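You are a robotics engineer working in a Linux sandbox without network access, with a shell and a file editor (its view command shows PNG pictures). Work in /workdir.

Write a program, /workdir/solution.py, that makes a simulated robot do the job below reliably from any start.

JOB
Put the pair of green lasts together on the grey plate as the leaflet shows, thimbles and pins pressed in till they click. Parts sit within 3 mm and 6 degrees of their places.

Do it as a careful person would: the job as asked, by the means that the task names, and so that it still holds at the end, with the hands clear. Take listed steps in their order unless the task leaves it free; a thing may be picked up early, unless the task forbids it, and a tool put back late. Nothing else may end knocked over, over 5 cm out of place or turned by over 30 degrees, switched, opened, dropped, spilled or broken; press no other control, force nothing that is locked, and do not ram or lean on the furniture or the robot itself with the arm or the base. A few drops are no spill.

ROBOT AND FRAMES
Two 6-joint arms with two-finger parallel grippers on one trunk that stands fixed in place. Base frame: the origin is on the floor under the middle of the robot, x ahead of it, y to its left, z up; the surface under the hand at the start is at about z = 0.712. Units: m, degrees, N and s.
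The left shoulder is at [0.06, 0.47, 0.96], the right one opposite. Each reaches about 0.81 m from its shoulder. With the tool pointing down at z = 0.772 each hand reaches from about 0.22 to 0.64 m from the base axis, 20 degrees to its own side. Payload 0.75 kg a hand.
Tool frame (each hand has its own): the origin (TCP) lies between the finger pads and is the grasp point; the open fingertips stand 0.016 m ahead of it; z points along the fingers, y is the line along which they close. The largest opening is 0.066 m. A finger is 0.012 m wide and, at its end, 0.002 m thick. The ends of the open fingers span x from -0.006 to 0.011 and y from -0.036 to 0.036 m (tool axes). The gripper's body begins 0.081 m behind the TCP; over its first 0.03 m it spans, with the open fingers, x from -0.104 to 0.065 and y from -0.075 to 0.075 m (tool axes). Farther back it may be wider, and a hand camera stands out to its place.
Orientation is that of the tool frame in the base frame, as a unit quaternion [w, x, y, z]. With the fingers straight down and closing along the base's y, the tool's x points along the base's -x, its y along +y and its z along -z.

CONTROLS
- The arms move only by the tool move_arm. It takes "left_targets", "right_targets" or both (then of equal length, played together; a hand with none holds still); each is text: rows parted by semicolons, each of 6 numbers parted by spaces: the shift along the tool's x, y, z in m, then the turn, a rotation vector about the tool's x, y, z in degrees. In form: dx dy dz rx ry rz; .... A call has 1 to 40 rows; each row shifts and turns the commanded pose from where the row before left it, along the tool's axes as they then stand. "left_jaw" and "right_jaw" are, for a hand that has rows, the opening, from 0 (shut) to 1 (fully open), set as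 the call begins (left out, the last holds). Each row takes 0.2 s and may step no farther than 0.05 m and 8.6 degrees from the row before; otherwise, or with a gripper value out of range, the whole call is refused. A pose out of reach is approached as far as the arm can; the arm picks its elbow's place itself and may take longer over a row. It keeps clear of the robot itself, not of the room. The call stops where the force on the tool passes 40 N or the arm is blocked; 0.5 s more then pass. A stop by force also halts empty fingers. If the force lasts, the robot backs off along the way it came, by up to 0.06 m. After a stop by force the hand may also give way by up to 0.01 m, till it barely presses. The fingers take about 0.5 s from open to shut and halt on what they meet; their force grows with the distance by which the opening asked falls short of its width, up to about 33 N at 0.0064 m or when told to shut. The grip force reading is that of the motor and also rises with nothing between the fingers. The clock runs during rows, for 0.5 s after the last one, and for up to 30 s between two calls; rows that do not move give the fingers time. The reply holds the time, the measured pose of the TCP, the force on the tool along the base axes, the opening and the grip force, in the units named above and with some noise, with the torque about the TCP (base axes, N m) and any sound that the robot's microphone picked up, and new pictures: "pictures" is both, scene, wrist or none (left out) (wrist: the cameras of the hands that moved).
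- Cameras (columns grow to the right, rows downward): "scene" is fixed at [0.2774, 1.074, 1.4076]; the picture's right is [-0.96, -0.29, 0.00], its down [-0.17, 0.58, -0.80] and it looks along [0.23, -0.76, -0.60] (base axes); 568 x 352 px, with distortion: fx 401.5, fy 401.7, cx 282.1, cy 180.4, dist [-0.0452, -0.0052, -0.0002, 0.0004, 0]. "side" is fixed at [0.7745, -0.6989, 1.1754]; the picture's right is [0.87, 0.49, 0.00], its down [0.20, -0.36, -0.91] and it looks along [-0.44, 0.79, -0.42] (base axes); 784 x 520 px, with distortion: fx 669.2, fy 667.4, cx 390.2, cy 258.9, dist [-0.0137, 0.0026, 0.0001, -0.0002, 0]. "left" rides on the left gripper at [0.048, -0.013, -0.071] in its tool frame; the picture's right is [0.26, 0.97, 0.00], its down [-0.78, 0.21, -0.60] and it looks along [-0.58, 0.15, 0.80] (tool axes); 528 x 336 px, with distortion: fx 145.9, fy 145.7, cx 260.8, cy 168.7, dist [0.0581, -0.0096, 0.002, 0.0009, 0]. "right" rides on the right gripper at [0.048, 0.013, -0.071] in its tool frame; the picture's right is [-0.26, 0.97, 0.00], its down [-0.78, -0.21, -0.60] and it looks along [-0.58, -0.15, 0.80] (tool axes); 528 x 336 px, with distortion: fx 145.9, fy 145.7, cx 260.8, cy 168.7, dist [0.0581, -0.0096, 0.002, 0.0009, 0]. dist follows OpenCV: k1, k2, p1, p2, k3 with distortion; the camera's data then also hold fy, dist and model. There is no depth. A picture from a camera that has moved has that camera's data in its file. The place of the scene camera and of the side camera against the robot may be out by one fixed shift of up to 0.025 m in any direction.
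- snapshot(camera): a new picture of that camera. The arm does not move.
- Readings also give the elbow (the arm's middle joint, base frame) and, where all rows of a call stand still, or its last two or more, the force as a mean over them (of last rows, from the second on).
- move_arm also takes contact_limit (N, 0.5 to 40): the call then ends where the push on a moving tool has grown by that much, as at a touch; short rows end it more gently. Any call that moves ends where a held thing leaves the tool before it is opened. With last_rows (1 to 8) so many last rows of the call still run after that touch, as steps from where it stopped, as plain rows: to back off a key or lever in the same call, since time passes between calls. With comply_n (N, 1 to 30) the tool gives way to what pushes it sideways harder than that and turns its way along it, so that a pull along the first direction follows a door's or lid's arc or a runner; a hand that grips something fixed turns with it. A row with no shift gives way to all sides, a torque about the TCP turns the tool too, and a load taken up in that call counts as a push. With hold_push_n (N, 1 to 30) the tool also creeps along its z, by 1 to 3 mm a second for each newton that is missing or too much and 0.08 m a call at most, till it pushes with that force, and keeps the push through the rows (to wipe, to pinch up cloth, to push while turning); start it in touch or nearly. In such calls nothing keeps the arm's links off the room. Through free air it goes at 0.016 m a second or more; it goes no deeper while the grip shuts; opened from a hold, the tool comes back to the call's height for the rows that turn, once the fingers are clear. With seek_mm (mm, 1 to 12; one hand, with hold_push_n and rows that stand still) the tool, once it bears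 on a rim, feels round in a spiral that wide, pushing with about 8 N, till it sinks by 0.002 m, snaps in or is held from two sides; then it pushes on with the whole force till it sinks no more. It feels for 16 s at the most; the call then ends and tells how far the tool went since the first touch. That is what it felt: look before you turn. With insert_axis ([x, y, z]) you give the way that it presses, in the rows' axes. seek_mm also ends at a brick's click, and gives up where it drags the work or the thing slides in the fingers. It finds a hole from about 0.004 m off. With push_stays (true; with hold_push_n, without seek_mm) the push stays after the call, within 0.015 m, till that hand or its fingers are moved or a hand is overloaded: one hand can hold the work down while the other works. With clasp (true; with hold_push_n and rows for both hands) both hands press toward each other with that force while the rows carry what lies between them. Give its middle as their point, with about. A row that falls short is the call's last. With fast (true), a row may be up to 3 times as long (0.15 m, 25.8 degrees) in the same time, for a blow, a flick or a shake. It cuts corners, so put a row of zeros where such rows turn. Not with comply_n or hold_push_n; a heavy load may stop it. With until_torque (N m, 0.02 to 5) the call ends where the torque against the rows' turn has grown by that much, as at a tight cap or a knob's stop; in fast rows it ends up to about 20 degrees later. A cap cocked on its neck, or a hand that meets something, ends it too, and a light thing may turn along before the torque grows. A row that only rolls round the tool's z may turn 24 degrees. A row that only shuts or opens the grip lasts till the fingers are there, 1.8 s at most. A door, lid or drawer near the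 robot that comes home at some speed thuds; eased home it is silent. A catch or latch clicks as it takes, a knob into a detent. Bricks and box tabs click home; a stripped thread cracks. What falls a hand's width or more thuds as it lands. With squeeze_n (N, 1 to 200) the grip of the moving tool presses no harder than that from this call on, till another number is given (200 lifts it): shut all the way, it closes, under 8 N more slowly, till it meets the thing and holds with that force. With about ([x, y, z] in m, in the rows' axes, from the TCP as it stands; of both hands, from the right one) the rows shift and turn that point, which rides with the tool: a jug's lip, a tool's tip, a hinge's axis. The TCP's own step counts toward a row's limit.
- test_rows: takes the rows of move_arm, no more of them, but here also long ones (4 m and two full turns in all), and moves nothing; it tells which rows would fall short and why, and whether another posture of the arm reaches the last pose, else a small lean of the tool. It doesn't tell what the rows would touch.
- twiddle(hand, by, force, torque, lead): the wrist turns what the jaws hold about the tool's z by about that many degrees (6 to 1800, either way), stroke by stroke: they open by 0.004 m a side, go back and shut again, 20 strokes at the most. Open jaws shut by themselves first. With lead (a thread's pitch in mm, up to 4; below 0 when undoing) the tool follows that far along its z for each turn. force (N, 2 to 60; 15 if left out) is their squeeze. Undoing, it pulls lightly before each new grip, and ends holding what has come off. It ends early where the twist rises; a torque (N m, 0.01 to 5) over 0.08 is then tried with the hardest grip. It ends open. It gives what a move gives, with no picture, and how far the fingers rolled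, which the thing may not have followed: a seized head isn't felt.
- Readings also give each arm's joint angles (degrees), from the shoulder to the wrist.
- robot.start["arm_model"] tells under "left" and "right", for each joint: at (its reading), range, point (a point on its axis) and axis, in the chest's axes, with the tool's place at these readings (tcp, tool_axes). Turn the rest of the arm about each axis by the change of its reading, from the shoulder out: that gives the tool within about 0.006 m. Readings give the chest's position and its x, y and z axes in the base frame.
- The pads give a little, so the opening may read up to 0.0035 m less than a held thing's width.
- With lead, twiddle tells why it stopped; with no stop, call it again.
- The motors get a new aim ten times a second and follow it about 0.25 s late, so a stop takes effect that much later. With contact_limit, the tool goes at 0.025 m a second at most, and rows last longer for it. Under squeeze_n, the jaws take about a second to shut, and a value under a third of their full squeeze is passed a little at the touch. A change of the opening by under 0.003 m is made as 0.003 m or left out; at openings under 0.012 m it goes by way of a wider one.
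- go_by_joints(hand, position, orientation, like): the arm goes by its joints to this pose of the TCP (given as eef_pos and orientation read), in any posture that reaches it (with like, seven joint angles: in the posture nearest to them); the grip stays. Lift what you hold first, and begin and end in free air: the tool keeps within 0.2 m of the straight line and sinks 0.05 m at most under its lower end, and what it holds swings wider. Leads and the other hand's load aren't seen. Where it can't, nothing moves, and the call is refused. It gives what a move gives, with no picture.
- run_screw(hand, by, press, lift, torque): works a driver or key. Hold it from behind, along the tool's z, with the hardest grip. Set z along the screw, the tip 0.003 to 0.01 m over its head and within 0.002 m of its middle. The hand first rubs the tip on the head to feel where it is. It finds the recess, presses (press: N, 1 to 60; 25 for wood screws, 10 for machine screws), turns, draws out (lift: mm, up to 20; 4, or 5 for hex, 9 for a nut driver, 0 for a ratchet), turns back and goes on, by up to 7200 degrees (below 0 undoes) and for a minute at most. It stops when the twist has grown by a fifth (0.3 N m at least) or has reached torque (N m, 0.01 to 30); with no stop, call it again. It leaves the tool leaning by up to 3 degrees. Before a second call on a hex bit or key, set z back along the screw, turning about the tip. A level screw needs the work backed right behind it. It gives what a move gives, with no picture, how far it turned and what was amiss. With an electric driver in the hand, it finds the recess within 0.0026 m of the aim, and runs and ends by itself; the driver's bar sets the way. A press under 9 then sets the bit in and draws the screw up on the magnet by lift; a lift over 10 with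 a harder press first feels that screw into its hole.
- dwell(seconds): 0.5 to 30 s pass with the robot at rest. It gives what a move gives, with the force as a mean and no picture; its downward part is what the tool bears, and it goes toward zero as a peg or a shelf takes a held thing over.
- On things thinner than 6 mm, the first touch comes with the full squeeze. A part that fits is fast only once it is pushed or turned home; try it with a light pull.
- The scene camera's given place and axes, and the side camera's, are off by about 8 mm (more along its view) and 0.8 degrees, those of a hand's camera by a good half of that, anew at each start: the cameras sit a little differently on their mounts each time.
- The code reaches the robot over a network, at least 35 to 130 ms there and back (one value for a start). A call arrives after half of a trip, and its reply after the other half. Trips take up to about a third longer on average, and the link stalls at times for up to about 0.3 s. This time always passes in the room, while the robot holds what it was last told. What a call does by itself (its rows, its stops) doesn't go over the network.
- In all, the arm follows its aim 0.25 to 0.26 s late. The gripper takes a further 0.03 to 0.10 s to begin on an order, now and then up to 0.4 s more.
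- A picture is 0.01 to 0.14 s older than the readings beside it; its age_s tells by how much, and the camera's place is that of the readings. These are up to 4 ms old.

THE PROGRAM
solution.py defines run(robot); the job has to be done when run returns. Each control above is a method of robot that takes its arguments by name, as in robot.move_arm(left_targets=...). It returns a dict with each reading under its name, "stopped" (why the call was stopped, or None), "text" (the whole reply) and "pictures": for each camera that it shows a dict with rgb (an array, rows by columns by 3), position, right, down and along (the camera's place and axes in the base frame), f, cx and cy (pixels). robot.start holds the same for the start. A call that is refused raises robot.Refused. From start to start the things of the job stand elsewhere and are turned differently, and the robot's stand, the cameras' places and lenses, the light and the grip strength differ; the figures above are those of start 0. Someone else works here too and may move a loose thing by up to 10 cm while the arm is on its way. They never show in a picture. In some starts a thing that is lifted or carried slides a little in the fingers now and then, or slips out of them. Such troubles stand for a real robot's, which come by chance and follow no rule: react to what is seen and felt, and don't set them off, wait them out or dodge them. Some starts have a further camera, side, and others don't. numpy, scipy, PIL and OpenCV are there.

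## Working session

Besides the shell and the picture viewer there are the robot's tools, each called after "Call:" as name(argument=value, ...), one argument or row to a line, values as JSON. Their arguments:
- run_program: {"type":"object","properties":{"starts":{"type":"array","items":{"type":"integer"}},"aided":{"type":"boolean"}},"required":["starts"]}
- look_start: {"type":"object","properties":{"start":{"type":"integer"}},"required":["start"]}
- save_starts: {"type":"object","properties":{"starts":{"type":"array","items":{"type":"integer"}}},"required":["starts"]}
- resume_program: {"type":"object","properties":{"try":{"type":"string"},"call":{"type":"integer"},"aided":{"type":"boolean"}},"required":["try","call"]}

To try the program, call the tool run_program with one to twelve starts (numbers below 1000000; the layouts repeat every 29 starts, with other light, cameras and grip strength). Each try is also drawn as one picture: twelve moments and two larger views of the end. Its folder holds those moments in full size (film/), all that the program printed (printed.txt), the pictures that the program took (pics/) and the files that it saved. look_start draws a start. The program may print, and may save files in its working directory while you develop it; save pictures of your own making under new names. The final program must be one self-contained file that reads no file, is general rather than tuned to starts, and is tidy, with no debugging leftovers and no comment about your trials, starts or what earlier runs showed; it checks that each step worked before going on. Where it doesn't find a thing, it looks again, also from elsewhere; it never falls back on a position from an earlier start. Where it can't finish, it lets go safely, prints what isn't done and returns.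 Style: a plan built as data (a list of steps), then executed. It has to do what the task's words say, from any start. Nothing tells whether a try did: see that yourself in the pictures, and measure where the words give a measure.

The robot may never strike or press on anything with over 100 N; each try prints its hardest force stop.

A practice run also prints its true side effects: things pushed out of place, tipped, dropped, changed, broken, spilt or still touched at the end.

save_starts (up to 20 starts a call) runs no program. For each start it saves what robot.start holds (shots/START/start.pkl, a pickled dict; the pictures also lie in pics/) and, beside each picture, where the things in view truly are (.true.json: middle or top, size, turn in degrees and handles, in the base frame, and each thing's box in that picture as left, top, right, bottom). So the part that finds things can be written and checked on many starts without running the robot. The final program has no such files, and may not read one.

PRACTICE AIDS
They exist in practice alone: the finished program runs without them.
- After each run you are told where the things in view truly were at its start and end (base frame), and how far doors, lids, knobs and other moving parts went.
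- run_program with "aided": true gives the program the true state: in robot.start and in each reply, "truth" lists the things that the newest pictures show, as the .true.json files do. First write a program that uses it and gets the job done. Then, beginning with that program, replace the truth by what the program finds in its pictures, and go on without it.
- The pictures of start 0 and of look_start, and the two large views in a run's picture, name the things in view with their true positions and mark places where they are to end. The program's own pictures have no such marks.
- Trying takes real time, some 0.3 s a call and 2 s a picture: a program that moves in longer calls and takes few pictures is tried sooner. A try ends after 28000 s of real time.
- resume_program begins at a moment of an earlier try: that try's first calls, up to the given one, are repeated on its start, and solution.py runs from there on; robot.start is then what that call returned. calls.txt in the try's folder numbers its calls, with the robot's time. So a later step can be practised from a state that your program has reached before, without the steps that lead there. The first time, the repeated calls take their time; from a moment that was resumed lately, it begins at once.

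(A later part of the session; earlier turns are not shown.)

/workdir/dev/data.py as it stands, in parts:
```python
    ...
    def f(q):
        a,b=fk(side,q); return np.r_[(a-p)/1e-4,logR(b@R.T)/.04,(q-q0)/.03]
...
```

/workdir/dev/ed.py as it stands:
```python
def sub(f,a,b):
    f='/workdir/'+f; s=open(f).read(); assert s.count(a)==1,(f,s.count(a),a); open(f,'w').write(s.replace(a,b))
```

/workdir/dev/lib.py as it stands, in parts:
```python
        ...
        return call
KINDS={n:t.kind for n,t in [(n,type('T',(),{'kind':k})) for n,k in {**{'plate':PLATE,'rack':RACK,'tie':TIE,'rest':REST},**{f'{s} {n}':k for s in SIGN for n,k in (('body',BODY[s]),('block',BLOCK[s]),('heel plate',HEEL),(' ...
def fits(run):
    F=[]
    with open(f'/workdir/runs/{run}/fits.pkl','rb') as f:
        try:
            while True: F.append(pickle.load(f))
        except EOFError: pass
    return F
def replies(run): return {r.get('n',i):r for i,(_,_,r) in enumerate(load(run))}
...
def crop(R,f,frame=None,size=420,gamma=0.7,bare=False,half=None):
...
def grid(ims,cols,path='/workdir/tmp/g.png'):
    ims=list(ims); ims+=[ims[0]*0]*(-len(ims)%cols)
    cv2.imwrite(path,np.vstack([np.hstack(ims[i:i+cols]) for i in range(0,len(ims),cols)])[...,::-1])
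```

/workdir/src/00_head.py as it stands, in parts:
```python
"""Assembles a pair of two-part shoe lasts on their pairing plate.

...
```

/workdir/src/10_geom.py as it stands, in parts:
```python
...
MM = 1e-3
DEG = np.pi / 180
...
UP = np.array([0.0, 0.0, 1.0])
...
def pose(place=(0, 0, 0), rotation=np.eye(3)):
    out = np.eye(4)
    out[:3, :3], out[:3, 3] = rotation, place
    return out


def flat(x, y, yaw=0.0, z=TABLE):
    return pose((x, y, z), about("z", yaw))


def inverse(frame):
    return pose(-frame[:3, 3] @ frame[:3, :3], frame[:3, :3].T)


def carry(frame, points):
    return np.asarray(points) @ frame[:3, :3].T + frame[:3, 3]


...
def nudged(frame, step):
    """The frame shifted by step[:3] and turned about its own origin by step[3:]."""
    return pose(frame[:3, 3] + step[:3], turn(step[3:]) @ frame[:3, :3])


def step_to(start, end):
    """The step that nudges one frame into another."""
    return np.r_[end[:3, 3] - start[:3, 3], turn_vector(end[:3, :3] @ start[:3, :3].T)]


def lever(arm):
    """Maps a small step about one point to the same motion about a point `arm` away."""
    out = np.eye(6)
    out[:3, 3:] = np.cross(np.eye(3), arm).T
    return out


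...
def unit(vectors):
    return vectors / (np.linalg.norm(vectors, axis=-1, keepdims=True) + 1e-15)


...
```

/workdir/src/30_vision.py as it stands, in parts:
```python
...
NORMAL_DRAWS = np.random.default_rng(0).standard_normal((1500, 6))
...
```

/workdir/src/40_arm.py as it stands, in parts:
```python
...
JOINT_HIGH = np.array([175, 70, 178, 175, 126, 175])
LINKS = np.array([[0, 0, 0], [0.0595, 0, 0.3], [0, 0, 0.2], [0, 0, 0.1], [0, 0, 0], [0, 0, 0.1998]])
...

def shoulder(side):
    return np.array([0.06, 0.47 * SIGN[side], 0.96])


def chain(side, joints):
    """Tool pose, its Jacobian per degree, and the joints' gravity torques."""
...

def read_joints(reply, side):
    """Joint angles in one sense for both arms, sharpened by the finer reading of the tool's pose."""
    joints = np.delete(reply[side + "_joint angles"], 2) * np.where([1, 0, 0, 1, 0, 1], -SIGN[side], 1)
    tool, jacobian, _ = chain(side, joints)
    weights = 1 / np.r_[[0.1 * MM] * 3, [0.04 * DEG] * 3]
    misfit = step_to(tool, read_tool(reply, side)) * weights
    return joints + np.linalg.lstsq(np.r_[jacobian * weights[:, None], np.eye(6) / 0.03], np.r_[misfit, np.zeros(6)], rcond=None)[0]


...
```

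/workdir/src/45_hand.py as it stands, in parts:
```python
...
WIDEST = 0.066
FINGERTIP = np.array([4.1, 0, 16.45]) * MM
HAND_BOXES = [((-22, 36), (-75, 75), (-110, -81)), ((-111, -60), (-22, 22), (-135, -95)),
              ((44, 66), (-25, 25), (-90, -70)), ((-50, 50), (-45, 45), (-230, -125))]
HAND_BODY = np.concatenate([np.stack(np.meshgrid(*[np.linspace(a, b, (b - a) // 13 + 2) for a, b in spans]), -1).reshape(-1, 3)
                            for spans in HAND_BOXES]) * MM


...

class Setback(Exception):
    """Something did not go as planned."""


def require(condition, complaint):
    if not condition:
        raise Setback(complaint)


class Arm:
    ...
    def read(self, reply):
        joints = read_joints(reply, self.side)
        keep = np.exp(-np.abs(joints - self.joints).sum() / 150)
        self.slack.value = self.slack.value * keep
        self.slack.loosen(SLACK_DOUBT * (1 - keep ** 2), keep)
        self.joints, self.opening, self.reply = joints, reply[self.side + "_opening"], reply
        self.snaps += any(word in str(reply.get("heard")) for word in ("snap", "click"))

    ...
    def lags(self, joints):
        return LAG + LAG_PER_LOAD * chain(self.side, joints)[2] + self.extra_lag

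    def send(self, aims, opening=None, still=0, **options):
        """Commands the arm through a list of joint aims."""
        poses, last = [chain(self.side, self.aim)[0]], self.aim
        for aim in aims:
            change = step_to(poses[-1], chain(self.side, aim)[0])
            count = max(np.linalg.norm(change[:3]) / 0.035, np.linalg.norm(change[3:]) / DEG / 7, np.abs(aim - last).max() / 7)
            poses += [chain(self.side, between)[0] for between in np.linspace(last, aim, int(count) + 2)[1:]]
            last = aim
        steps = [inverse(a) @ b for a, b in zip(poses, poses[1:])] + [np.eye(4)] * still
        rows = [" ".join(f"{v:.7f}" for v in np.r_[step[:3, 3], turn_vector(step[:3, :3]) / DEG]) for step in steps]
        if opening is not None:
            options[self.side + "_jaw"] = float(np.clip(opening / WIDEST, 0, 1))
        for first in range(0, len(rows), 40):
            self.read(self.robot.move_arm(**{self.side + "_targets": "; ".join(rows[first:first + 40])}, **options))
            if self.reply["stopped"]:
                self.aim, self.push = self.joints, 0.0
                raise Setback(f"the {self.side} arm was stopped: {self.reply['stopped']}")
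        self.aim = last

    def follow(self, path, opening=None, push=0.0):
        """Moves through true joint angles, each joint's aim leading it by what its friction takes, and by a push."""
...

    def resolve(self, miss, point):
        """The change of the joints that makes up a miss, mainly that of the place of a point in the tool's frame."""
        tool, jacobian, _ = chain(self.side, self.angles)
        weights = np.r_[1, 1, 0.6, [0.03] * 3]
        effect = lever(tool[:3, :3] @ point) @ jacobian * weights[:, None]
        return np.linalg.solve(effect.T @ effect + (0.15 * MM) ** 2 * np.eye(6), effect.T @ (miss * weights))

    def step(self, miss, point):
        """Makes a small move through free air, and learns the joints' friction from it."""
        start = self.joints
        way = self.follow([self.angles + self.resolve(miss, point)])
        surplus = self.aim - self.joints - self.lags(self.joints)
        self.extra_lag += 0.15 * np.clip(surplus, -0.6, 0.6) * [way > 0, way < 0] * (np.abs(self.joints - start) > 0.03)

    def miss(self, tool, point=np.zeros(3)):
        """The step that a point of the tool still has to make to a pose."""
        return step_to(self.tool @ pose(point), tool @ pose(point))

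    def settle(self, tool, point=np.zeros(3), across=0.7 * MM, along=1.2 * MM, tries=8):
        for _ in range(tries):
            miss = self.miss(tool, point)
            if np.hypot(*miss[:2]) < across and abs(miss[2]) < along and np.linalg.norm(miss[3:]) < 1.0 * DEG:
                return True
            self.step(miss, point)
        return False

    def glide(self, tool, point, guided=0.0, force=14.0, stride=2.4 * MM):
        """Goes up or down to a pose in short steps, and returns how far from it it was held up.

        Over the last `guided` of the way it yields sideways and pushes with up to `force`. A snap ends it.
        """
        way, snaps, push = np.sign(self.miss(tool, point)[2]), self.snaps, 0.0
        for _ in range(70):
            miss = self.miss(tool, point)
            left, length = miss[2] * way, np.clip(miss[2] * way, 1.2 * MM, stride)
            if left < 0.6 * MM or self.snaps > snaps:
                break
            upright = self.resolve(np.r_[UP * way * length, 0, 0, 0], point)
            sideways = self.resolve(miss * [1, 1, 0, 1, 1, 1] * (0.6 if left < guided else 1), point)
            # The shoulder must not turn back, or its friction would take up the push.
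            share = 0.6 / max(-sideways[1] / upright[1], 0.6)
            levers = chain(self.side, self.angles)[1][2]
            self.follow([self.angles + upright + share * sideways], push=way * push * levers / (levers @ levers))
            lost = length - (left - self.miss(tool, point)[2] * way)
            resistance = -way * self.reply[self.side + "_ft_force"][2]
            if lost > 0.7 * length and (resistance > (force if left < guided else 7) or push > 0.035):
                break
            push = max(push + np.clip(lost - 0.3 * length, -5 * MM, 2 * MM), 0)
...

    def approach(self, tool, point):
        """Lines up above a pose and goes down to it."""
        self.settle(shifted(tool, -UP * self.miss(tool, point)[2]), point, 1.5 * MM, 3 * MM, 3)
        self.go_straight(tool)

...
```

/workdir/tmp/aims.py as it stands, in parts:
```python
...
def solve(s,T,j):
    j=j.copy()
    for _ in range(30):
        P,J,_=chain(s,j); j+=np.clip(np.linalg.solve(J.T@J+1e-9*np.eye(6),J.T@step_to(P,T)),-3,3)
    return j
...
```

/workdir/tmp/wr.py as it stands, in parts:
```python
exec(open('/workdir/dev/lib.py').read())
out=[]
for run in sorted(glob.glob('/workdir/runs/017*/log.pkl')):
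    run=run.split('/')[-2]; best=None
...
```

View /workdir/tmp/g.png

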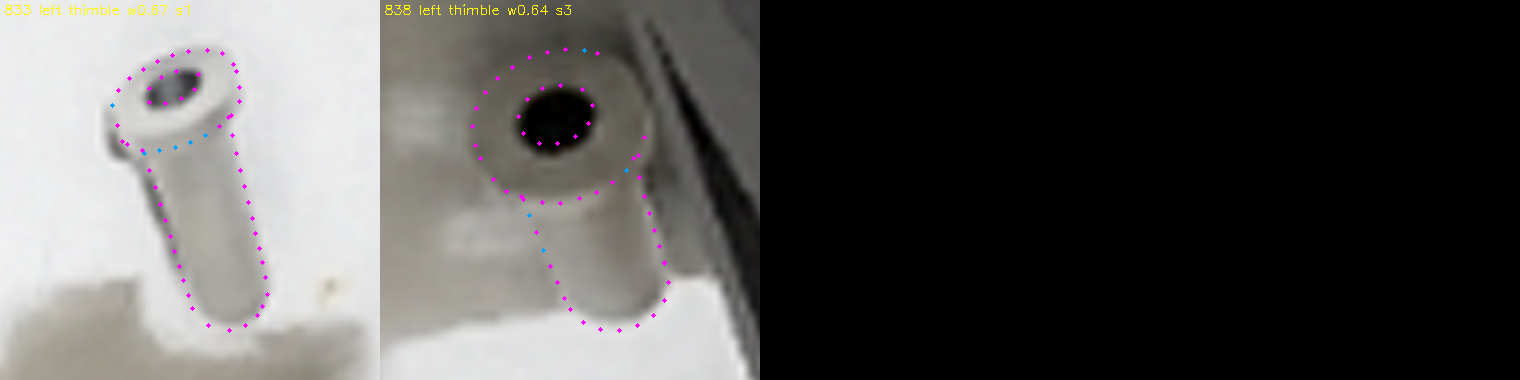

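```bash
cd /workdir; cat > tmp/heel.py <<'E'
exec(open('/workdir/dev/lib.py').read())
import re
ims=[]
for run in sorted(glob.glob('/workdir/runs/017*/log.pkl')):
    run=run.split('/')[-2]; R=replies(run); F=fits(run)
    P=[t for r in R.values() for t in (r.get('truth') or []) if t['name']=='pairing plate']
    Pf=flat(*P[0]['centre'][:2],P[0]['yaw']+90); moved=np.ptp([p['centre'] for p in P],axis=0).max()
    txt=open(f'/workdir/runs/{run}/notes.txt').read()
    for side,blk in re.findall(r'== (left|right) heel plate cost [\d.]+ seat(.*?)(?=saved|==)',txt,re.S):
        d=re.findall(r'down, short ([\d.]+).*?F \[(.*?)\] d (.*?) \|.*?T \[(.*?)\] y(\S+) t(\d+)',blk); m=re.search(r'(\d+) measured \w+.*? d (.*?)  T \[(.*?)\] y(\S+) t(\d+)',blk)
        if not m: continue
        loc=lambda s:(carry(inverse(Pf),np.array(s.split(),float)*MM)/MM).round(1)
        print(run[-2:],side[0],len(d),'short',d[-1][0],'d',d[-1][2],'at',loc(d[-1][3]),'t',d[-1][5],'| after',loc(m[3]),'y',m[4],'t',m[5],'meas',m[2],'pl',P[0]['yaw'],moved)
        if run[-2:] in('63','68','64'):
            fs=[f for f in F if f['name']==side+' heel plate' and int(m[1])-5<=f['n']<=int(m[1])]
            for n in sorted({f['n'] for f in fs})[-2:]: ims.append(crop(R,[f for f in fs if f['n']==n][0],size=380,bare=True))
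grid(ims,4)
E
python3 tmp/heel.py
```

```text
58 l 1 short 0.5 d 1.4 -0.9 -0.0 at [-53.  43.  18.] t 2 | after [-53.  43.  18.] y -3 t 4 meas 2.1 -0.6 0.1 | -0.5 -4.9 2.6 pl -90.0 0.0
58 l 1 short 1.2 d 0.6 -0.0 -0.7 at [-52.  43.  18.] t 0 | after [-51.  43.  18.] y -6 t 4 meas 0.4 0.3 -0.7 | 2.4 -3.2 5.3 pl -90.0 0.0
58 l 1 short 1.1 d 0.0 0.1 -0.6 at [-51.  42.  18.] t 2 | after [-51.  42.  17.] y -1 t 4 meas 0.5 0.1 -0.0 | -0.1 -4.4 0.4 pl -90.0 0.0
58 l 1 short 0.7 d -0.8 0.3 -0.2 at [-51.  42.  18.] t 2 | after [-51.  42.  17.] y -1 t 4 meas 0.0 0.0 0.1 | -0.2 -4.7 0.6 pl -90.0 0.0
58 r 1 short 0.0 d -0.4 -0.1 0.8 at [-51. -44.  16.] t 0 | after [-51. -43.  16.] y 1 t 0 meas 0.1 -0.4 0.6 | 0.6 -1.9 -0.5 pl -90.0 0.0
60 l 1 short 1.0 d -0.0 0.4 -0.5 at [-52.  42.  18.] t 4 | after [-52.  42.  18.] y -2 t 4 meas 1.6 -0.3 -0.5 | 1.0 -4.2 2.1 pl -90.0 0.0
60 l 1 short 0.4 d -0.8 -0.6 0.1 at [-50.  43.  17.] t 2 | after [-50.  43.  16.] y 1 t 0 meas -0.4 -0.7 0.6 | 0.1 -1.5 -0.4 pl -90.0 0.0
60 r 1 short 0.6 d -0.0 -1.3 -0.1 at [-51. -43.  17.] t 3 | after [-51. -43.  16.] y -1 t 0 meas 0.1 -0.6 0.4 | 0.5 -1.1 0.8 pl -90.0 0.0
62 l 1 short 1.1 d -0.2 0.4 -0.6 at [-51.  42.  18.] t 4 | after [-51.  42.  17.] y 4 t 4 meas 0.3 0.4 -0.2 | -1.9 -0.4 -2.0 pl -90.0 0.0
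62 r 1 short 1.1 d -1.0 -1.0 -0.6 at [-49. -43.  17.] t 4 | after [-49. -43.  17.] y -1 t 4 meas -1.6 -1.3 0.1 | 1.0 2.0 1.1 pl -90.0 0.0
63 l 1 short 0.5 d -0.4 0.0 -0.0 at [-51.  42.  17.] t 4 | after [-51.  42.  17.] y 0 t 4 meas 0.8 -0.1 -0.5 | 1.3 -4.1 -0.2 pl -90.0 0.0
63 l 1 short 0.1 d -1.0 -0.6 0.4 at [-50.  43.  17.] t 1 | after [-50.  43.  16.] y -1 t 0 meas -0.6 -1.0 0.9 | 1.8 -1.7 0.9 pl -90.0 0.0
63 l 1 short 0.5 d -0.8 -0.2 -0.0 at [-51.  42.  18.] t 3 | after [-51.  42.  17.] y 1 t 4 meas 0.4 -0.0 -0.4 | 1.6 -2.8 -0.6 pl -90.0 0.0
63 r 1 short 1.3 d -0.1 0.8 -0.8 at [-51. -44.  19.] t 0 | after [-51. -44.  18.] y 1 t 4 meas 0.3 0.1 -1.0 | 1.3 -0.6 -1.6 pl -90.0 0.0
64 l 1 short 0.5 d -0.2 0.5 -0.0 at [-51.  42.  17.] t 1 | after [-51.  42.  16.] y -1 t 0 meas -0.1 0.0 0.8 | -0.2 -1.4 1.0 pl -90.0 0.0
64 r 1 short 0.0 d -1.4 -0.6 0.7 at [-50. -43.  17.] t 0 | after [-50. -43.  16.] y 1 t 0 meas -0.4 -0.7 1.0 | 0.4 -2.3 -0.7 pl -90.0 0.0
66 l 1 short 0.0 d -0.2 -0.5 1.0 at [-50.  43.  17.] t 0 | after [-50.  43.  16.] y 1 t 0 meas -0.9 -0.7 0.2 | 0.5 -2.3 -0.7 pl -90.0 0.0
66 r 1 short 1.3 d -0.1 -0.5 -0.8 at [-52. -43.  18.] t 0 | after [-51. -43.  18.] y 1 t 4 meas 0.9 -1.6 -1.2 | -1.4 -2.6 -1.3 pl -90.0 0.0
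66 r 1 short 0.5 d -0.2 -0.3 0.0 at [-51. -44.  17.] t 1 | after [-51. -44.  16.] y 1 t 0 meas -0.3 -0.2 0.8 | -0.6 -1.7 -0.9 pl -90.0 0.0
67 l 1 short 0.7 d -0.6 0.3 -0.2 at [-50.  42.  16.] t 0 | after [-50.  42.  16.] y -1 t 0 meas -0.4 -0.1 0.6 | 0.2 -2.1 0.8 pl -90.0 0.0
67 r 1 short 0.9 d -1.2 -1.4 -0.4 at [-51. -42.  18.] t 1 | after [-51. -43.  18.] y 1 t 4 meas 0.3 -1.7 -1.0 | -1.2 -2.6 -0.5 pl -90.0 0.0
67 r 1 short 0.4 d -0.3 0.3 0.1 at [-51. -44.  18.] t 2 | after [-51. -44.  16.] y 1 t 0 meas 0.0 -0.1 0.6 | -0.5 -1.5 -0.8 pl -90.0 0.0
68 l 1 short 1.7 d -0.9 1.0 -1.2 at [-50.  41.  18.] t 1 | after [-50.  42.  17.] y -1 t 3 meas -0.8 1.4 0.0 | 2.4 0.9 -0.8 pl -90.0 0.0
68 l 1 short 0.8 d -0.4 0.1 -0.3 at [-51.  43.  18.] t 1 | after [-51.  43.  17.] y -1 t 4 meas 0.4 -0.1 0.2 | 0.1 -4.3 1.3 pl -90.0 0.0
68 l 1 short 0.0 d -0.2 -1.1 1.4 at [-51.  43.  17.] t 1 | after [-51.  43.  16.] y 2 t 0 meas -0.1 -0.7 1.2 | -0.2 -2.0 -1.4 pl -90.0 0.0
68 r 1 short 0.7 d 0.1 -0.3 -0.2 at [-50. -43.  18.] t 2 | after [-50. -43.  16.] y -2 t 0 meas -0.4 -0.7 0.6 | 1.9 -1.5 1.4 pl -90.0 0.0
68 r 1 short 0.3 d -0.7 -0.0 0.2 at [-51. -44.  17.] t 4 | after [-50. -43.  17.] y 0 t 4 meas 0.4 -0.5 -0.0 | -0.9 -0.5 -1.0 pl -90.0 0.0
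69 l 1 short 0.0 d 0.7 0.2 0.5 at [-51.  42.  17.] t 0 | after [-51.  42.  16.] y -1 t 0 meas 0.2 0.1 0.4 | -0.5 -2.0 -0.2 pl -90.0 0.0
69 r 1 short 1.1 d -0.8 -1.4 -0.6 at [-51. -42.  18.] t 1 | after [-51. -43.  18.] y 2 t 4 meas 0.7 -1.3 -1.0 | -1.4 -2.8 -1.4 pl -90.0 0.0
69 r 1 short 1.4 d -0.9 -2.8 -0.9 at [-51. -41.  18.] t 1 | after [-50. -40.  18.] y 3 t 3 meas -0.3 -4.3 -0.4 | -1.7 -0.9 -3.9 pl -90.0 0.0
69 r 1 short 0.1 d -0.7 -0.6 0.4 at [-51. -43.  17.] t 1 | after [-51. -43.  16.] y -4 t 0 meas 0.0 -1.1 0.6 | 0.4 -1.9 3.3 pl -90.0 0.0
70 l 1 short 1.3 d -0.2 0.2 -0.8 at [-51.  42.  18.] t 2 | after [-51.  42.  17.] y -1 t 4 meas 0.3 0.1 -0.3 | 0.4 -4.6 0.8 pl -90.0 0.0
70 l 1 short 1.0 d -0.9 0.1 -0.5 at [-51.  42.  18.] t 2 | after [-50.  42.  16.] y -1 t 0 meas -0.3 0.1 0.5 | 0.3 -2.2 0.6 pl -90.0 0.0
70 r 1 short 0.5 d -0.8 -0.5 0.0 at [-51. -43.  17.] t 4 | after [-51. -43.  17.] y -1 t 4 meas 0.8 -0.9 -0.3 | 1.3 -3.7 0.4 pl -90.0 0.0
70 r 1 short 1.6 d -0.5 0.1 -1.1 at [-51. -44.  18.] t 1 | after [-50. -44.  17.] y 0 t 4 meas -0.2 -0.1 0.0 | 0.3 -4.2 -0.1 pl -90.0 0.0
70 r 1 short 0.0 d -0.3 -0.3 0.5 at [-51. -44.  17.] t 0 | after [-51. -44.  16.] y 0 t 0 meas -0.1 -0.1 1.0 | 0.5 -0.3 -0.2 pl -90.0 0.0
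72 l 1 short 1.5 d -1.2 0.6 -1.0 at [-50.  42.  18.] t 4 | after [-50.  42.  18.] y -11 t 5 meas -1.4 1.0 -0.6 | 1.3 2.5 10.4 pl -90.0 0.0
72 l 1 short 0.4 d 0.2 0.1 0.1 at [-51.  43.  17.] t 2 | after [-51.  43.  16.] y 0 t 0 meas 0.0 -0.2 0.8 | -0.2 -0.9 -0.4 pl -90.0 0.0
72 r 1 short 0.6 d -0.9 -0.7 -0.1 at [-48. -43.  19.] t 1 | after [-48. -43.  17.] y 0 t 4 meas -2.7 -0.6 -0.8 | 2.0 1.7 0.0 pl -90.0 0.0
72 r 1 short 1.1 d -0.6 -0.3 -0.6 at [-51. -44.  18.] t 3 | after [-50. -44.  17.] y 2 t 4 meas 0.4 -0.1 -0.1 | 0.9 -4.3 -1.2 pl -90.0 0.0
72 r 1 short 1.3 d -1.3 -1.1 -0.8 at [-50. -43.  17.] t 4 | after [-50. -43.  16.] y 1 t 0 meas -0.6 -0.8 0.8 | 1.2 -3.0 -0.6 pl -90.0 0.0
72 r 1 short 0.0 d -1.1 -1.6 0.6 at [-51. -43.  17.] t 3 | after [-50. -42.  17.] y 3 t 3 meas -0.2 -2.0 -0.7 | 0.2 0.2 -2.4 pl -90.0 0.0
73 l 1 short 0.0 d 0.1 -0.2 1.3 at [-50.  43.  17.] t 0 | after [-50.  43.  16.] y 0 t 0 meas -0.9 -0.4 0.3 | -0.2 -1.3 -0.5 pl -90.0 0.0
73 r 1 short 0.2 d -2.1 2.8 0.3 at [-47. -46.  18.] t 2 | after [-47. -46.  18.] y 0 t 6 meas -4.0 2.1 -1.8 | 1.9 3.3 0.2 pl -90.0 0.0
73 r 1 short 1.2 d -0.5 0.9 -0.7 at [-51. -45.  18.] t 2 | after [-51. -44.  17.] y 0 t 3 meas -0.2 0.7 -0.4 | 2.2 -1.5 0.2 pl -90.0 0.0
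73 r 1 short 0.0 d -0.1 -0.2 0.5 at [-51. -44.  17.] t 2 | after [-51. -44.  16.] y -1 t 0 meas -0.2 -0.4 0.8 | -0.3 -0.9 0.3 pl -90.0 0.0
```

View /workdir/tmp/g.png

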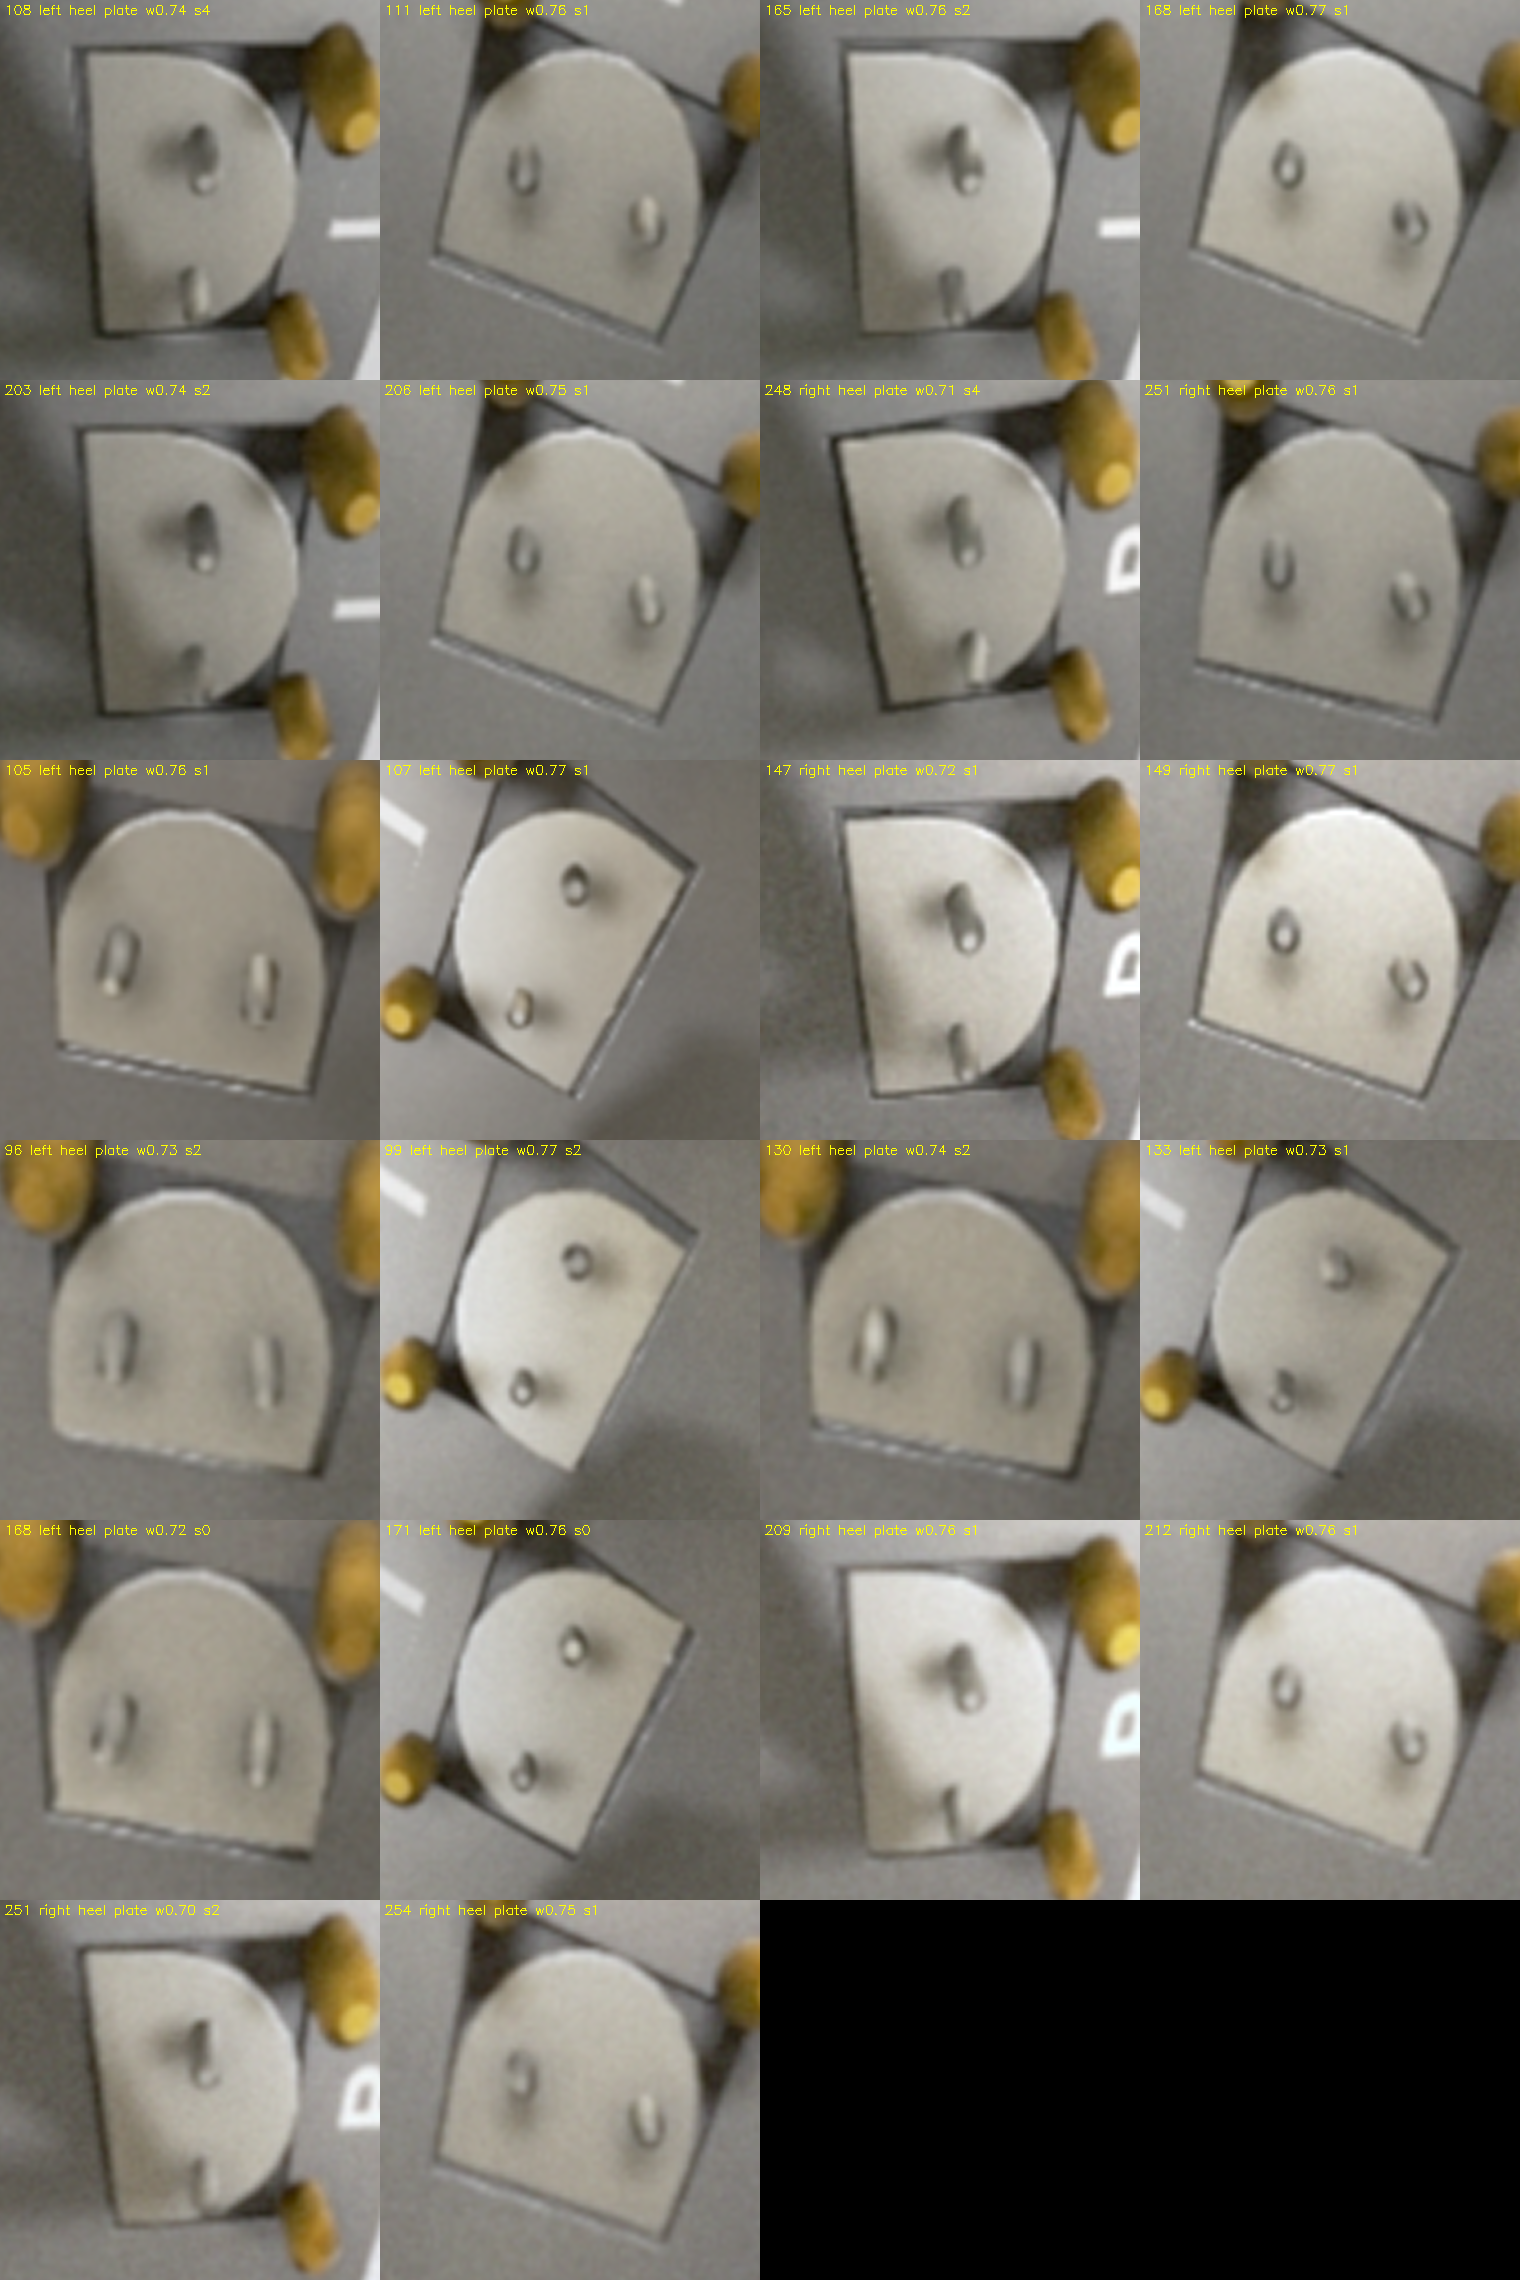

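```bash
cd /workdir; grep -E "press " runs/017_start64/notes.txt | cut -c1-30; python3 tmp/aims.py 017_start73 - 636 650 | cut -c1-180; grep -n "hover\|down" runs/017_start70/notes.txt | head -3 | cut -c1-100;  python3 tmp/aims.py 017_start70 - 88 99 | cut -c1-180
```

```text
 312 press          l op 7.1 F
 385 press          r op 7.7 F
 628 press          l op 0.0 F
 698 press          r op 0.0 F
636 l lead [ 0.3  0.3 -0.1 -0.3 -0.3  0.3] q [-44.5  28.6  92.9   2.4  55.1  -1.5] tip [393.4 152.7 821.9] aim-tip [ 1.7  0.4 -2.1] F [-2  3  9] 
637 l lead [ 0.3  0.5 -0.2 -0.3 -0.3  0.3] q [-44.5  28.7  92.9   2.3  55.   -1.5] tip [393.9 152.2 821.6] aim-tip [ 1.9  0.5 -3.3] F [-3  1  9] 
638 l lead [ 0.3  0.8 -0.1 -0.3  0.   0.3] q [-44.5  28.7  92.9   2.3  54.5  -1.5] tip [395.  151.  821.6] aim-tip [ 0.2  2.3 -5.8] F [ 0  0 11] 
639 l lead [0.2 0.9 0.  0.  0.2 0.3] q [-44.3  28.8  92.9   2.   54.5  -1.5] tip [395.2 151.5 820.9] aim-tip [-1.4  3.3 -7.5] F [-2  3 13] 
640 l lead [-0.2  1.1  0.1  0.3 -0.   0.1] q [-44.3  28.8  92.9   2.   54.8  -1.3] tip [394.3 152.2 820.3] aim-tip [-3.   1.5 -8.8] F [-4  3 14] 
641 l lead [-0.2  1.2  0.2  0.3 -0.4  0. ] q [-44.4  28.9  92.9   2.   54.8  -1.3] tip [393.9 152.  819.9] aim-tip [ -2.6   1.3 -10.6] F [-2  2 16] 
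642 l lead [-0.2  1.4  0.3  0.3 -0.2 -0. ] q [-44.4  28.9  92.9   2.   54.5  -1.3] tip [394.5 150.7 820. ] aim-tip [ -4.1   3.1 -12.8] F [ 0  0 18] 
643 l lead [-0.2  1.1  0.4  0.2 -0.  -0.2] q [-44.4  29.5  92.9   2.1  54.3  -1.1] tip [393.9 151.9 815.2] aim-tip [ -4.7   3.  -10.3] F [ 1  0 15] 
644 l lead [-0.2  0.9  0.3 -0.   0.  -0.2] q [-44.4  29.6  93.4   2.3  53.7  -1.2] tip [393.1 153.2 811.7] aim-tip [-4.3  2.  -8.6] F [ 3 -1 13] 
645 l lead [-0.2  0.9 -0.2 -0.3 -0.5 -0.1] q [-44.4  29.8  93.2   2.4  53.7  -1.4] tip [393.8 152.8 810.9] aim-tip [-1.2 -2.5 -6.3] F [-3  5 13] 
646 l lead [-0.1  1.1 -0.1 -0.2 -0.2 -0. ] q [-44.5  30.   93.2   2.2  53.3  -1.5] tip [394.1 151.1 809.9] aim-tip [-2.2 -0.3 -8.2] F [-2  3 14] 
647 l lead [-0.1  1.1  0.4 -0.4 -0.   0.3] q [-44.5  30.2  93.6   2.4  52.9  -1.6] tip [393.1 152.9 806.1] aim-tip [ -5.4   2.3 -10.4] F [ 3 -1 15] 
648 l lead [-0.2  0.8 -0.1 -0.3 -0.4  0.1] q [-44.4  30.6  93.4   2.3  52.8  -1.4] tip [393.9 152.4 804. ] aim-tip [-1.6 -1.6 -6.1] F [-5  6 14] 
649 l lead [-0.2  1.  -0.1 -0.2 -0.6  0.1] q [-44.4  30.7  93.4   2.2  52.8  -1.4] tip [393.6 152.5 803.2] aim-tip [-1.5 -1.7 -7.6] F [-3  3 14] 
650 l lead [-0.2  1.3  0.5 -0.3 -0.3 -0. ] q [-44.4  30.7  93.7   2.3  52.3  -1.3] tip [393.5 153.  801.6] aim-tip [ -5.8   2.  -12.1] F [-1  3 18] 

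6:  84 hover True     l op 23.2 F [ 0 -2  2] d -0.3 1.0 -2.4 | 0.1 -0.0 -0.0  T [354 111 736] y-1 t1
7:  89 down, short 1.3 l op 23.2 F [-8 12  9] d -0.2 0.2 -0.8 | 0.1 0.0 -0.1  T [353 112 730] y-1 t2
13: 119 hover True     l op 23.2 F [-4  5  2] d 1.1 -0.7 -0.9 | -0.1 -0.1 0.0  T [352 113 735] y-1 t
88 l lead [-0.2  0.  -0.8  0.2 -0.4 -0.1] q [-51.1  42.1  89.6   1.9  48.8 -51.6] tip [353.9 109.8 726.9] aim-tip [ 4.  -6.3  3.1] F [-5  6  6] 
89 l lead [-0.2  0.1 -0.8  0.2 -0.4  0.2] q [-51.1  42.1  89.6   1.9  48.8 -51.6] tip [354.  109.7 726.9] aim-tip [ 3.7 -5.8  2.2] F [-8 12  9] 
90 l lead [-0.2  0.1 -0.8  0.2 -0.4  0.2] q [-51.1  42.1  89.6   2.   48.8 -51.6] tip [354.2 109.7 726.9] aim-tip [ 3.4 -5.9  2.2] F [ 1 -2  0] 
91 l lead [-0.1 -2.5 -0.   0.1  0.4 -0.1] q [-51.1  38.2  89.8   2.1  52.2 -51.3] tip [354.7 109.5 757.8] aim-tip [ 3.6 -6.  20.7] F [ 5 -6 -3] 
92 l lead [-0.1 -2.5 -0.   0.1  0.4 -0.1] q [-51.1  38.2  89.8   2.1  52.2 -51.3] tip [354.7 109.5 757.8] aim-tip [ 3.6 -6.  20.7] F [ 6 -7 -4] 
93 l lead [-0.2 -2.4 -1.   0.3  0.4 -0.5] q [-51.   33.7  89.3   1.8  57.1 -50.8] tip [354.4 110.4 797.1] aim-tip [ 6.6 -9.8 24.5] F [-1  0 -4] 
94 l lead [-0.2  0.1  0.   0.5 -0.2 -0.2] q [-58.   29.4 106.5  38.6  35.4 -87.3] tip [366.4 121.  780.5] aim-tip [-0.5 -1.5 -0.2] F [ 2 -2  2] 
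95 l lead [-0.2  0.1  0.   0.5 -0.2 -0.1] q [-58.   29.4 106.5  38.6  35.4 -87.4] tip [366.4 121.  780.4] aim-tip [-0.5 -1.4 -0.1] F [ 1 -2  3] 
96 l lead [ 0.  -0.1 -0.2 -0.2  0.1  0.2] q [-51.1  38.9  85.8   1.8  50.   18.5] tip [377.5  86.7 770.1] aim-tip [ 0.5 -1.5  1.7] F [ 2 -1  2] 
97 l lead [ 0.  -0.1 -0.2 -0.2  0.1  0.2] q [-51.1  38.9  85.8   1.8  50.   18.5] tip [377.5  86.7 770.1] aim-tip [ 0.5 -1.5  1.7] F [ 1 -1  2] 
98 l lead [-0.1 -2.5 -1.   0.1 -0.  -0.2] q [-51.1  35.6  85.4   1.5  53.9  18.9] tip [376.3  88.1 799. ] aim-tip [  7.8 -10.1  26.7] F [ 0  0 -4] 
99 l lead [-0.  -2.4 -0.2 -0.1  0.5 -0.2] q [-49.2  35.   86.9  -2.3  60.7 -47.2] tip [354.6 112.5 797.5] aim-tip [ 3.5 -4.8 20.6] F [ 4 -6 -2] 
```

```bash
cd /workdir; cp -r src tmp/src_017; cat > tmp/e1.py <<'E'
exec(open('/workdir/dev/ed.py').read())
sub('src/40_arm.py','''def read_joints(''','''MISS_WEIGHTS = np.r_[1, 1, 0.6, [0.03] * 3]
SAFE_LOW, SAFE_HIGH = np.array([-173, -102, 24, -173, 9, -173]), JOINT_HIGH - 1


def levers(side, angles, point):
    """How each joint moves a point given in the tool's frame, weighted as a miss is."""
    tool, jacobian, _ = chain(side, angles)
    return lever(tool[:3, :3] @ point) @ jacobian * MISS_WEIGHTS[:, None]


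def resolve(side, angles, miss, point, still=()):
    """The change of the joints that best makes up a miss, without the `still` ones and within their limits."""
    effect, damping = levers(side, angles, point), np.full(6, 0.15 * MM)
    damping[list(still)] = 1
    for _ in range(3):
        change = np.linalg.solve(effect.T @ effect + np.diag(damping ** 2), effect.T @ (miss * MISS_WEIGHTS))
        damping[np.where(change > 0, angles + change > SAFE_HIGH, angles + change < SAFE_LOW)] = 1
    return change


def line(side, angles, tool, stride):
    """Joint angles along a straight line to a pose; at the end of a joint's range the tool's turn gives way."""
    start, end = (frame @ pose(FINGERTIP) for frame in (chain(side, angles)[0], tool))
    whole, path = step_to(start, end), []
    for share in np.linspace(0, 1, int(np.linalg.norm(whole * [1, 1, 1, 0.1, 0.1, 0.1]) / stride) + 2)[1:]:
        for _ in range(4):
            miss = step_to(chain(side, angles)[0] @ pose(FINGERTIP), nudged(start, whole * share))
            change = resolve(side, angles, miss, FINGERTIP)
            angles = angles + change / max(np.abs(change).max() / 4, 1)
        path.append(angles)
    return path


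def read_joints(''')
sub('src/40_arm.py','''

def shoulder(side):''','''FINGERTIP = np.array([4.1, 0, 16.45]) * MM


def shoulder(side):''')
sub('src/45_hand.py','''FINGERTIP = np.array([4.1, 0, 16.45]) * MM
''','')
sub('src/45_hand.py','''((-50, 50), (-45, 45), (-230, -125))]
HAND_BODY = np.concatenate([np.stack(np.meshgrid(*[np.linspace(a, b, (b - a) // 13 + 2) for a, b in spans]), -1).reshape(-1, 3)
                            for spans in HAND_BOXES]) * MM
''','''((-50, 50), (-45, 45), (-170, -125))]
WRIST = unit(NORMAL_DRAWS[:250, :3]) * 0.06 - LINKS[5]
HAND_BODY = np.concatenate([np.stack(np.meshgrid(*[np.linspace(a, b, (b - a) // 13 + 2) for a, b in spans]), -1).reshape(-1, 3) * MM
                            for spans in HAND_BOXES] + [WRIST])
''')
s=open('src/45_hand.py').read()
a=s.index('    def resolve(self'); b=s.index('    def approach(self')
s=s[:a]+'''    def step(self, miss, point):
        """Makes a small move through free air, and learns the joints' friction from it.

        Shoulder and elbow are spared where turning them back would spoil more than it mends.
        """
        start, effect = self.joints, levers(self.side, self.angles, point)
        rising, falling = self.lags(start) - (self.aim - start - self.push)

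        def harm(change):
            risk = 0.22 * np.where(change > 0, rising, falling) * (np.abs(change) > 0.05) * np.linalg.norm(effect, axis=0)
            return np.linalg.norm(np.r_[effect @ change - miss * MISS_WEIGHTS, risk])

        change = min((resolve(self.side, self.angles, miss, point, still) for still in ((), (1,), (2,), (1, 2))), key=harm)
        way = self.follow([self.angles + change])
        surplus = self.aim - self.joints - self.lags(self.joints)
        self.extra_lag += 0.15 * np.clip(surplus, -0.6, 0.6) * [way > 0, way < 0] * (np.abs(self.joints - start) > 0.03)

    def miss(self, tool, point=np.zeros(3)):
        """The step that a point of the tool still has to make to a pose."""
        return step_to(self.tool @ pose(point), tool @ pose(point))

    def settle(self, tool, point, across, along, tries):
        for _ in range(tries):
            miss = self.miss(tool, point)
            if np.hypot(*miss[:2]) < across and abs(miss[2]) < along and np.linalg.norm(miss[3:]) < 1.5 * DEG:
                break
            self.step(miss, point)

    def glide(self, tool, point, force, guided=0.0, stride=2.4 * MM):
        """Goes up or down to a pose in short steps, and returns how far from it it was held up.

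        It stops at a light touch, but over the last `guided` of the way it pushes with up to `force`. A snap ends it.
        """
        way, snaps, push, idle = np.sign(self.miss(tool, point)[2]), self.snaps, 0.0, 0.0
        for _ in range(70):
            miss = self.miss(tool, point)
            left, length = miss[2] * way, np.clip(miss[2] * way, 1.2 * MM, stride)
            if left < 0.6 * MM or self.snaps > snaps:
                break
            upright = resolve(self.side, self.angles, np.r_[UP * way * length, 0, 0, 0], point)
            sideways = resolve(self.side, self.angles, miss * [1, 1, 0, 1, 1, 1] * (0.6 if left < guided else 1), point)
            # The shoulder must not turn back, or its friction would take up the push.
            share = 0.6 / max(-sideways[1] / upright[1], 0.6)
            lifts = chain(self.side, self.angles)[1][2]
            self.follow([self.angles + upright + share * sideways], push=way * push * lifts / (lifts @ lifts))
            lost = length - (left - self.miss(tool, point)[2] * way)
            load, felt = (push - idle + lost) * STIFFNESS, -way * self.reply[self.side + "_ft_force"][2] - 2
            if lost > 0.7 * length and max(min(load, felt), load - 7) > (force if left < guided else LIGHT_TOUCH):
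                break
            push = max(push + np.clip(lost - 0.3 * length, -5 * MM, 2 * MM), 0)
            idle = push if lost < 0.5 * length and left > guided else idle
        return max(self.miss(tool, point)[2] * way, 0)

    def go_straight(self, tool):
        self.follow(line(self.side, self.angles, tool, 0.008))

'''+s[b:]
s=s.replace('''

class Setback''','''STIFFNESS, LIGHT_TOUCH = 950.0, 3.5


class Setback''')
s=s.replace('''                raise Setback(f"the {self.side} arm was stopped: {self.reply['stopped']}")
        self.aim = last
''','''                raise Setback(f"the {self.side} arm was stopped: {self.reply['stopped']}")
        self.aim = last
        require("leant on" not in self.reply["text"] or not aims, f"the {self.side} arm has touched something")
''')
open('src/45_hand.py','w').write(s)
E
python3 tmp/e1.py; cat dev/ed.py; cat tmp/pl.py
```

```text
def sub(f,a,b):
    f='/workdir/'+f; s=open(f).read(); assert s.count(a)==1,(f,s.count(a),a); open(f,'w').write(s.replace(a,b))
exec(open('/workdir/dev/lib.py').read())
def setup(s):
    b=Bench(Replay('012_start19')); T=things(s); g=lambda n:sorted([t for t in T if t['name']==n],key=lambda t:-t['centre'][1])
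    def put(name,t,dyaw=0):
        th=b.things[name]; f=flat(0,0,t['yaw']+dyaw)@th.kind.rest; m=carry(f,th.kind.middle); th.put(shifted(f,np.r_[np.array(t['centre'][:2])-m[:2],0]),spread(1,1)); b.clear(th)
    put('plate',g('pairing plate')[0],90); put('tie',g('pair tie')[0]); b.things['rest'].put(b.things['tie'].frame@inverse(TIE.rest),spread(1,1))
    P=g('brass pin'); c=np.mean([p['centre'] for p in P],0); put('rack',dict(centre=c,yaw=heading(np.array(P[0]['centre'])-P[1]['centre'])))
    for k,side in enumerate(SIGN):
        put(side+' body',g(side+' last body')[0]); put(side+' block',g(side+' instep block')[0]); put(side+' heel plate',g('heel plate')[k]); put(side+' thimble',g('steel thimble')[k],180*(s//29%2)); put(side+' pin',P[k])
    return b
for s in map(int,sys.argv[1:]):
    try: b=setup(s)
    except Exception as e: print(s,'no data',e); continue
    o=[]; t0=time.time()
    for name in [f'{h} {n}' for n in('heel plate','body','thimble','block','pin') for h in SIGN]+['tie']:
        th=b.things[name]; w=''
        try:
          for leg in range(3):
            arm,g,seat=choose(b,th,SEATS[name]); w+=f'{arm.side[0].upper()}{th.cost:.1f}'; th.put(seat.frame(b),spread(1,1))
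            if seat is SEATS[name]: break
            w+='>'
        except Setback:
          ter=b.terrain(without=th); ch=list(itertools.product(SIGN,GRASPS[th.kind])); S=SEATS[name]
          st=ways(b,th,th.frame,ter,ch); en=ways(b,th,shifted(S.frame(b),UP*S.release),ter,ch)
          w+=f'FAIL(at {th.middle[:2]} yaw {heading(th.frame[:,2 if th.kind is THIMBLE else 0]):.0f} starts {len(st)} ends {len(en)} spots {len(list(free_spots(b,th,ter)))})'; th.put(SEATS[name].frame(b),spread(1,1))
        if 'F' in w or '>' in w or th.cost>2.5: o.append(name[0]+name.split()[-1][:2]+' '+w)
    if o: print(s,f'{time.time()-t0:.0f}s',' '.join(o),flush=True)
```

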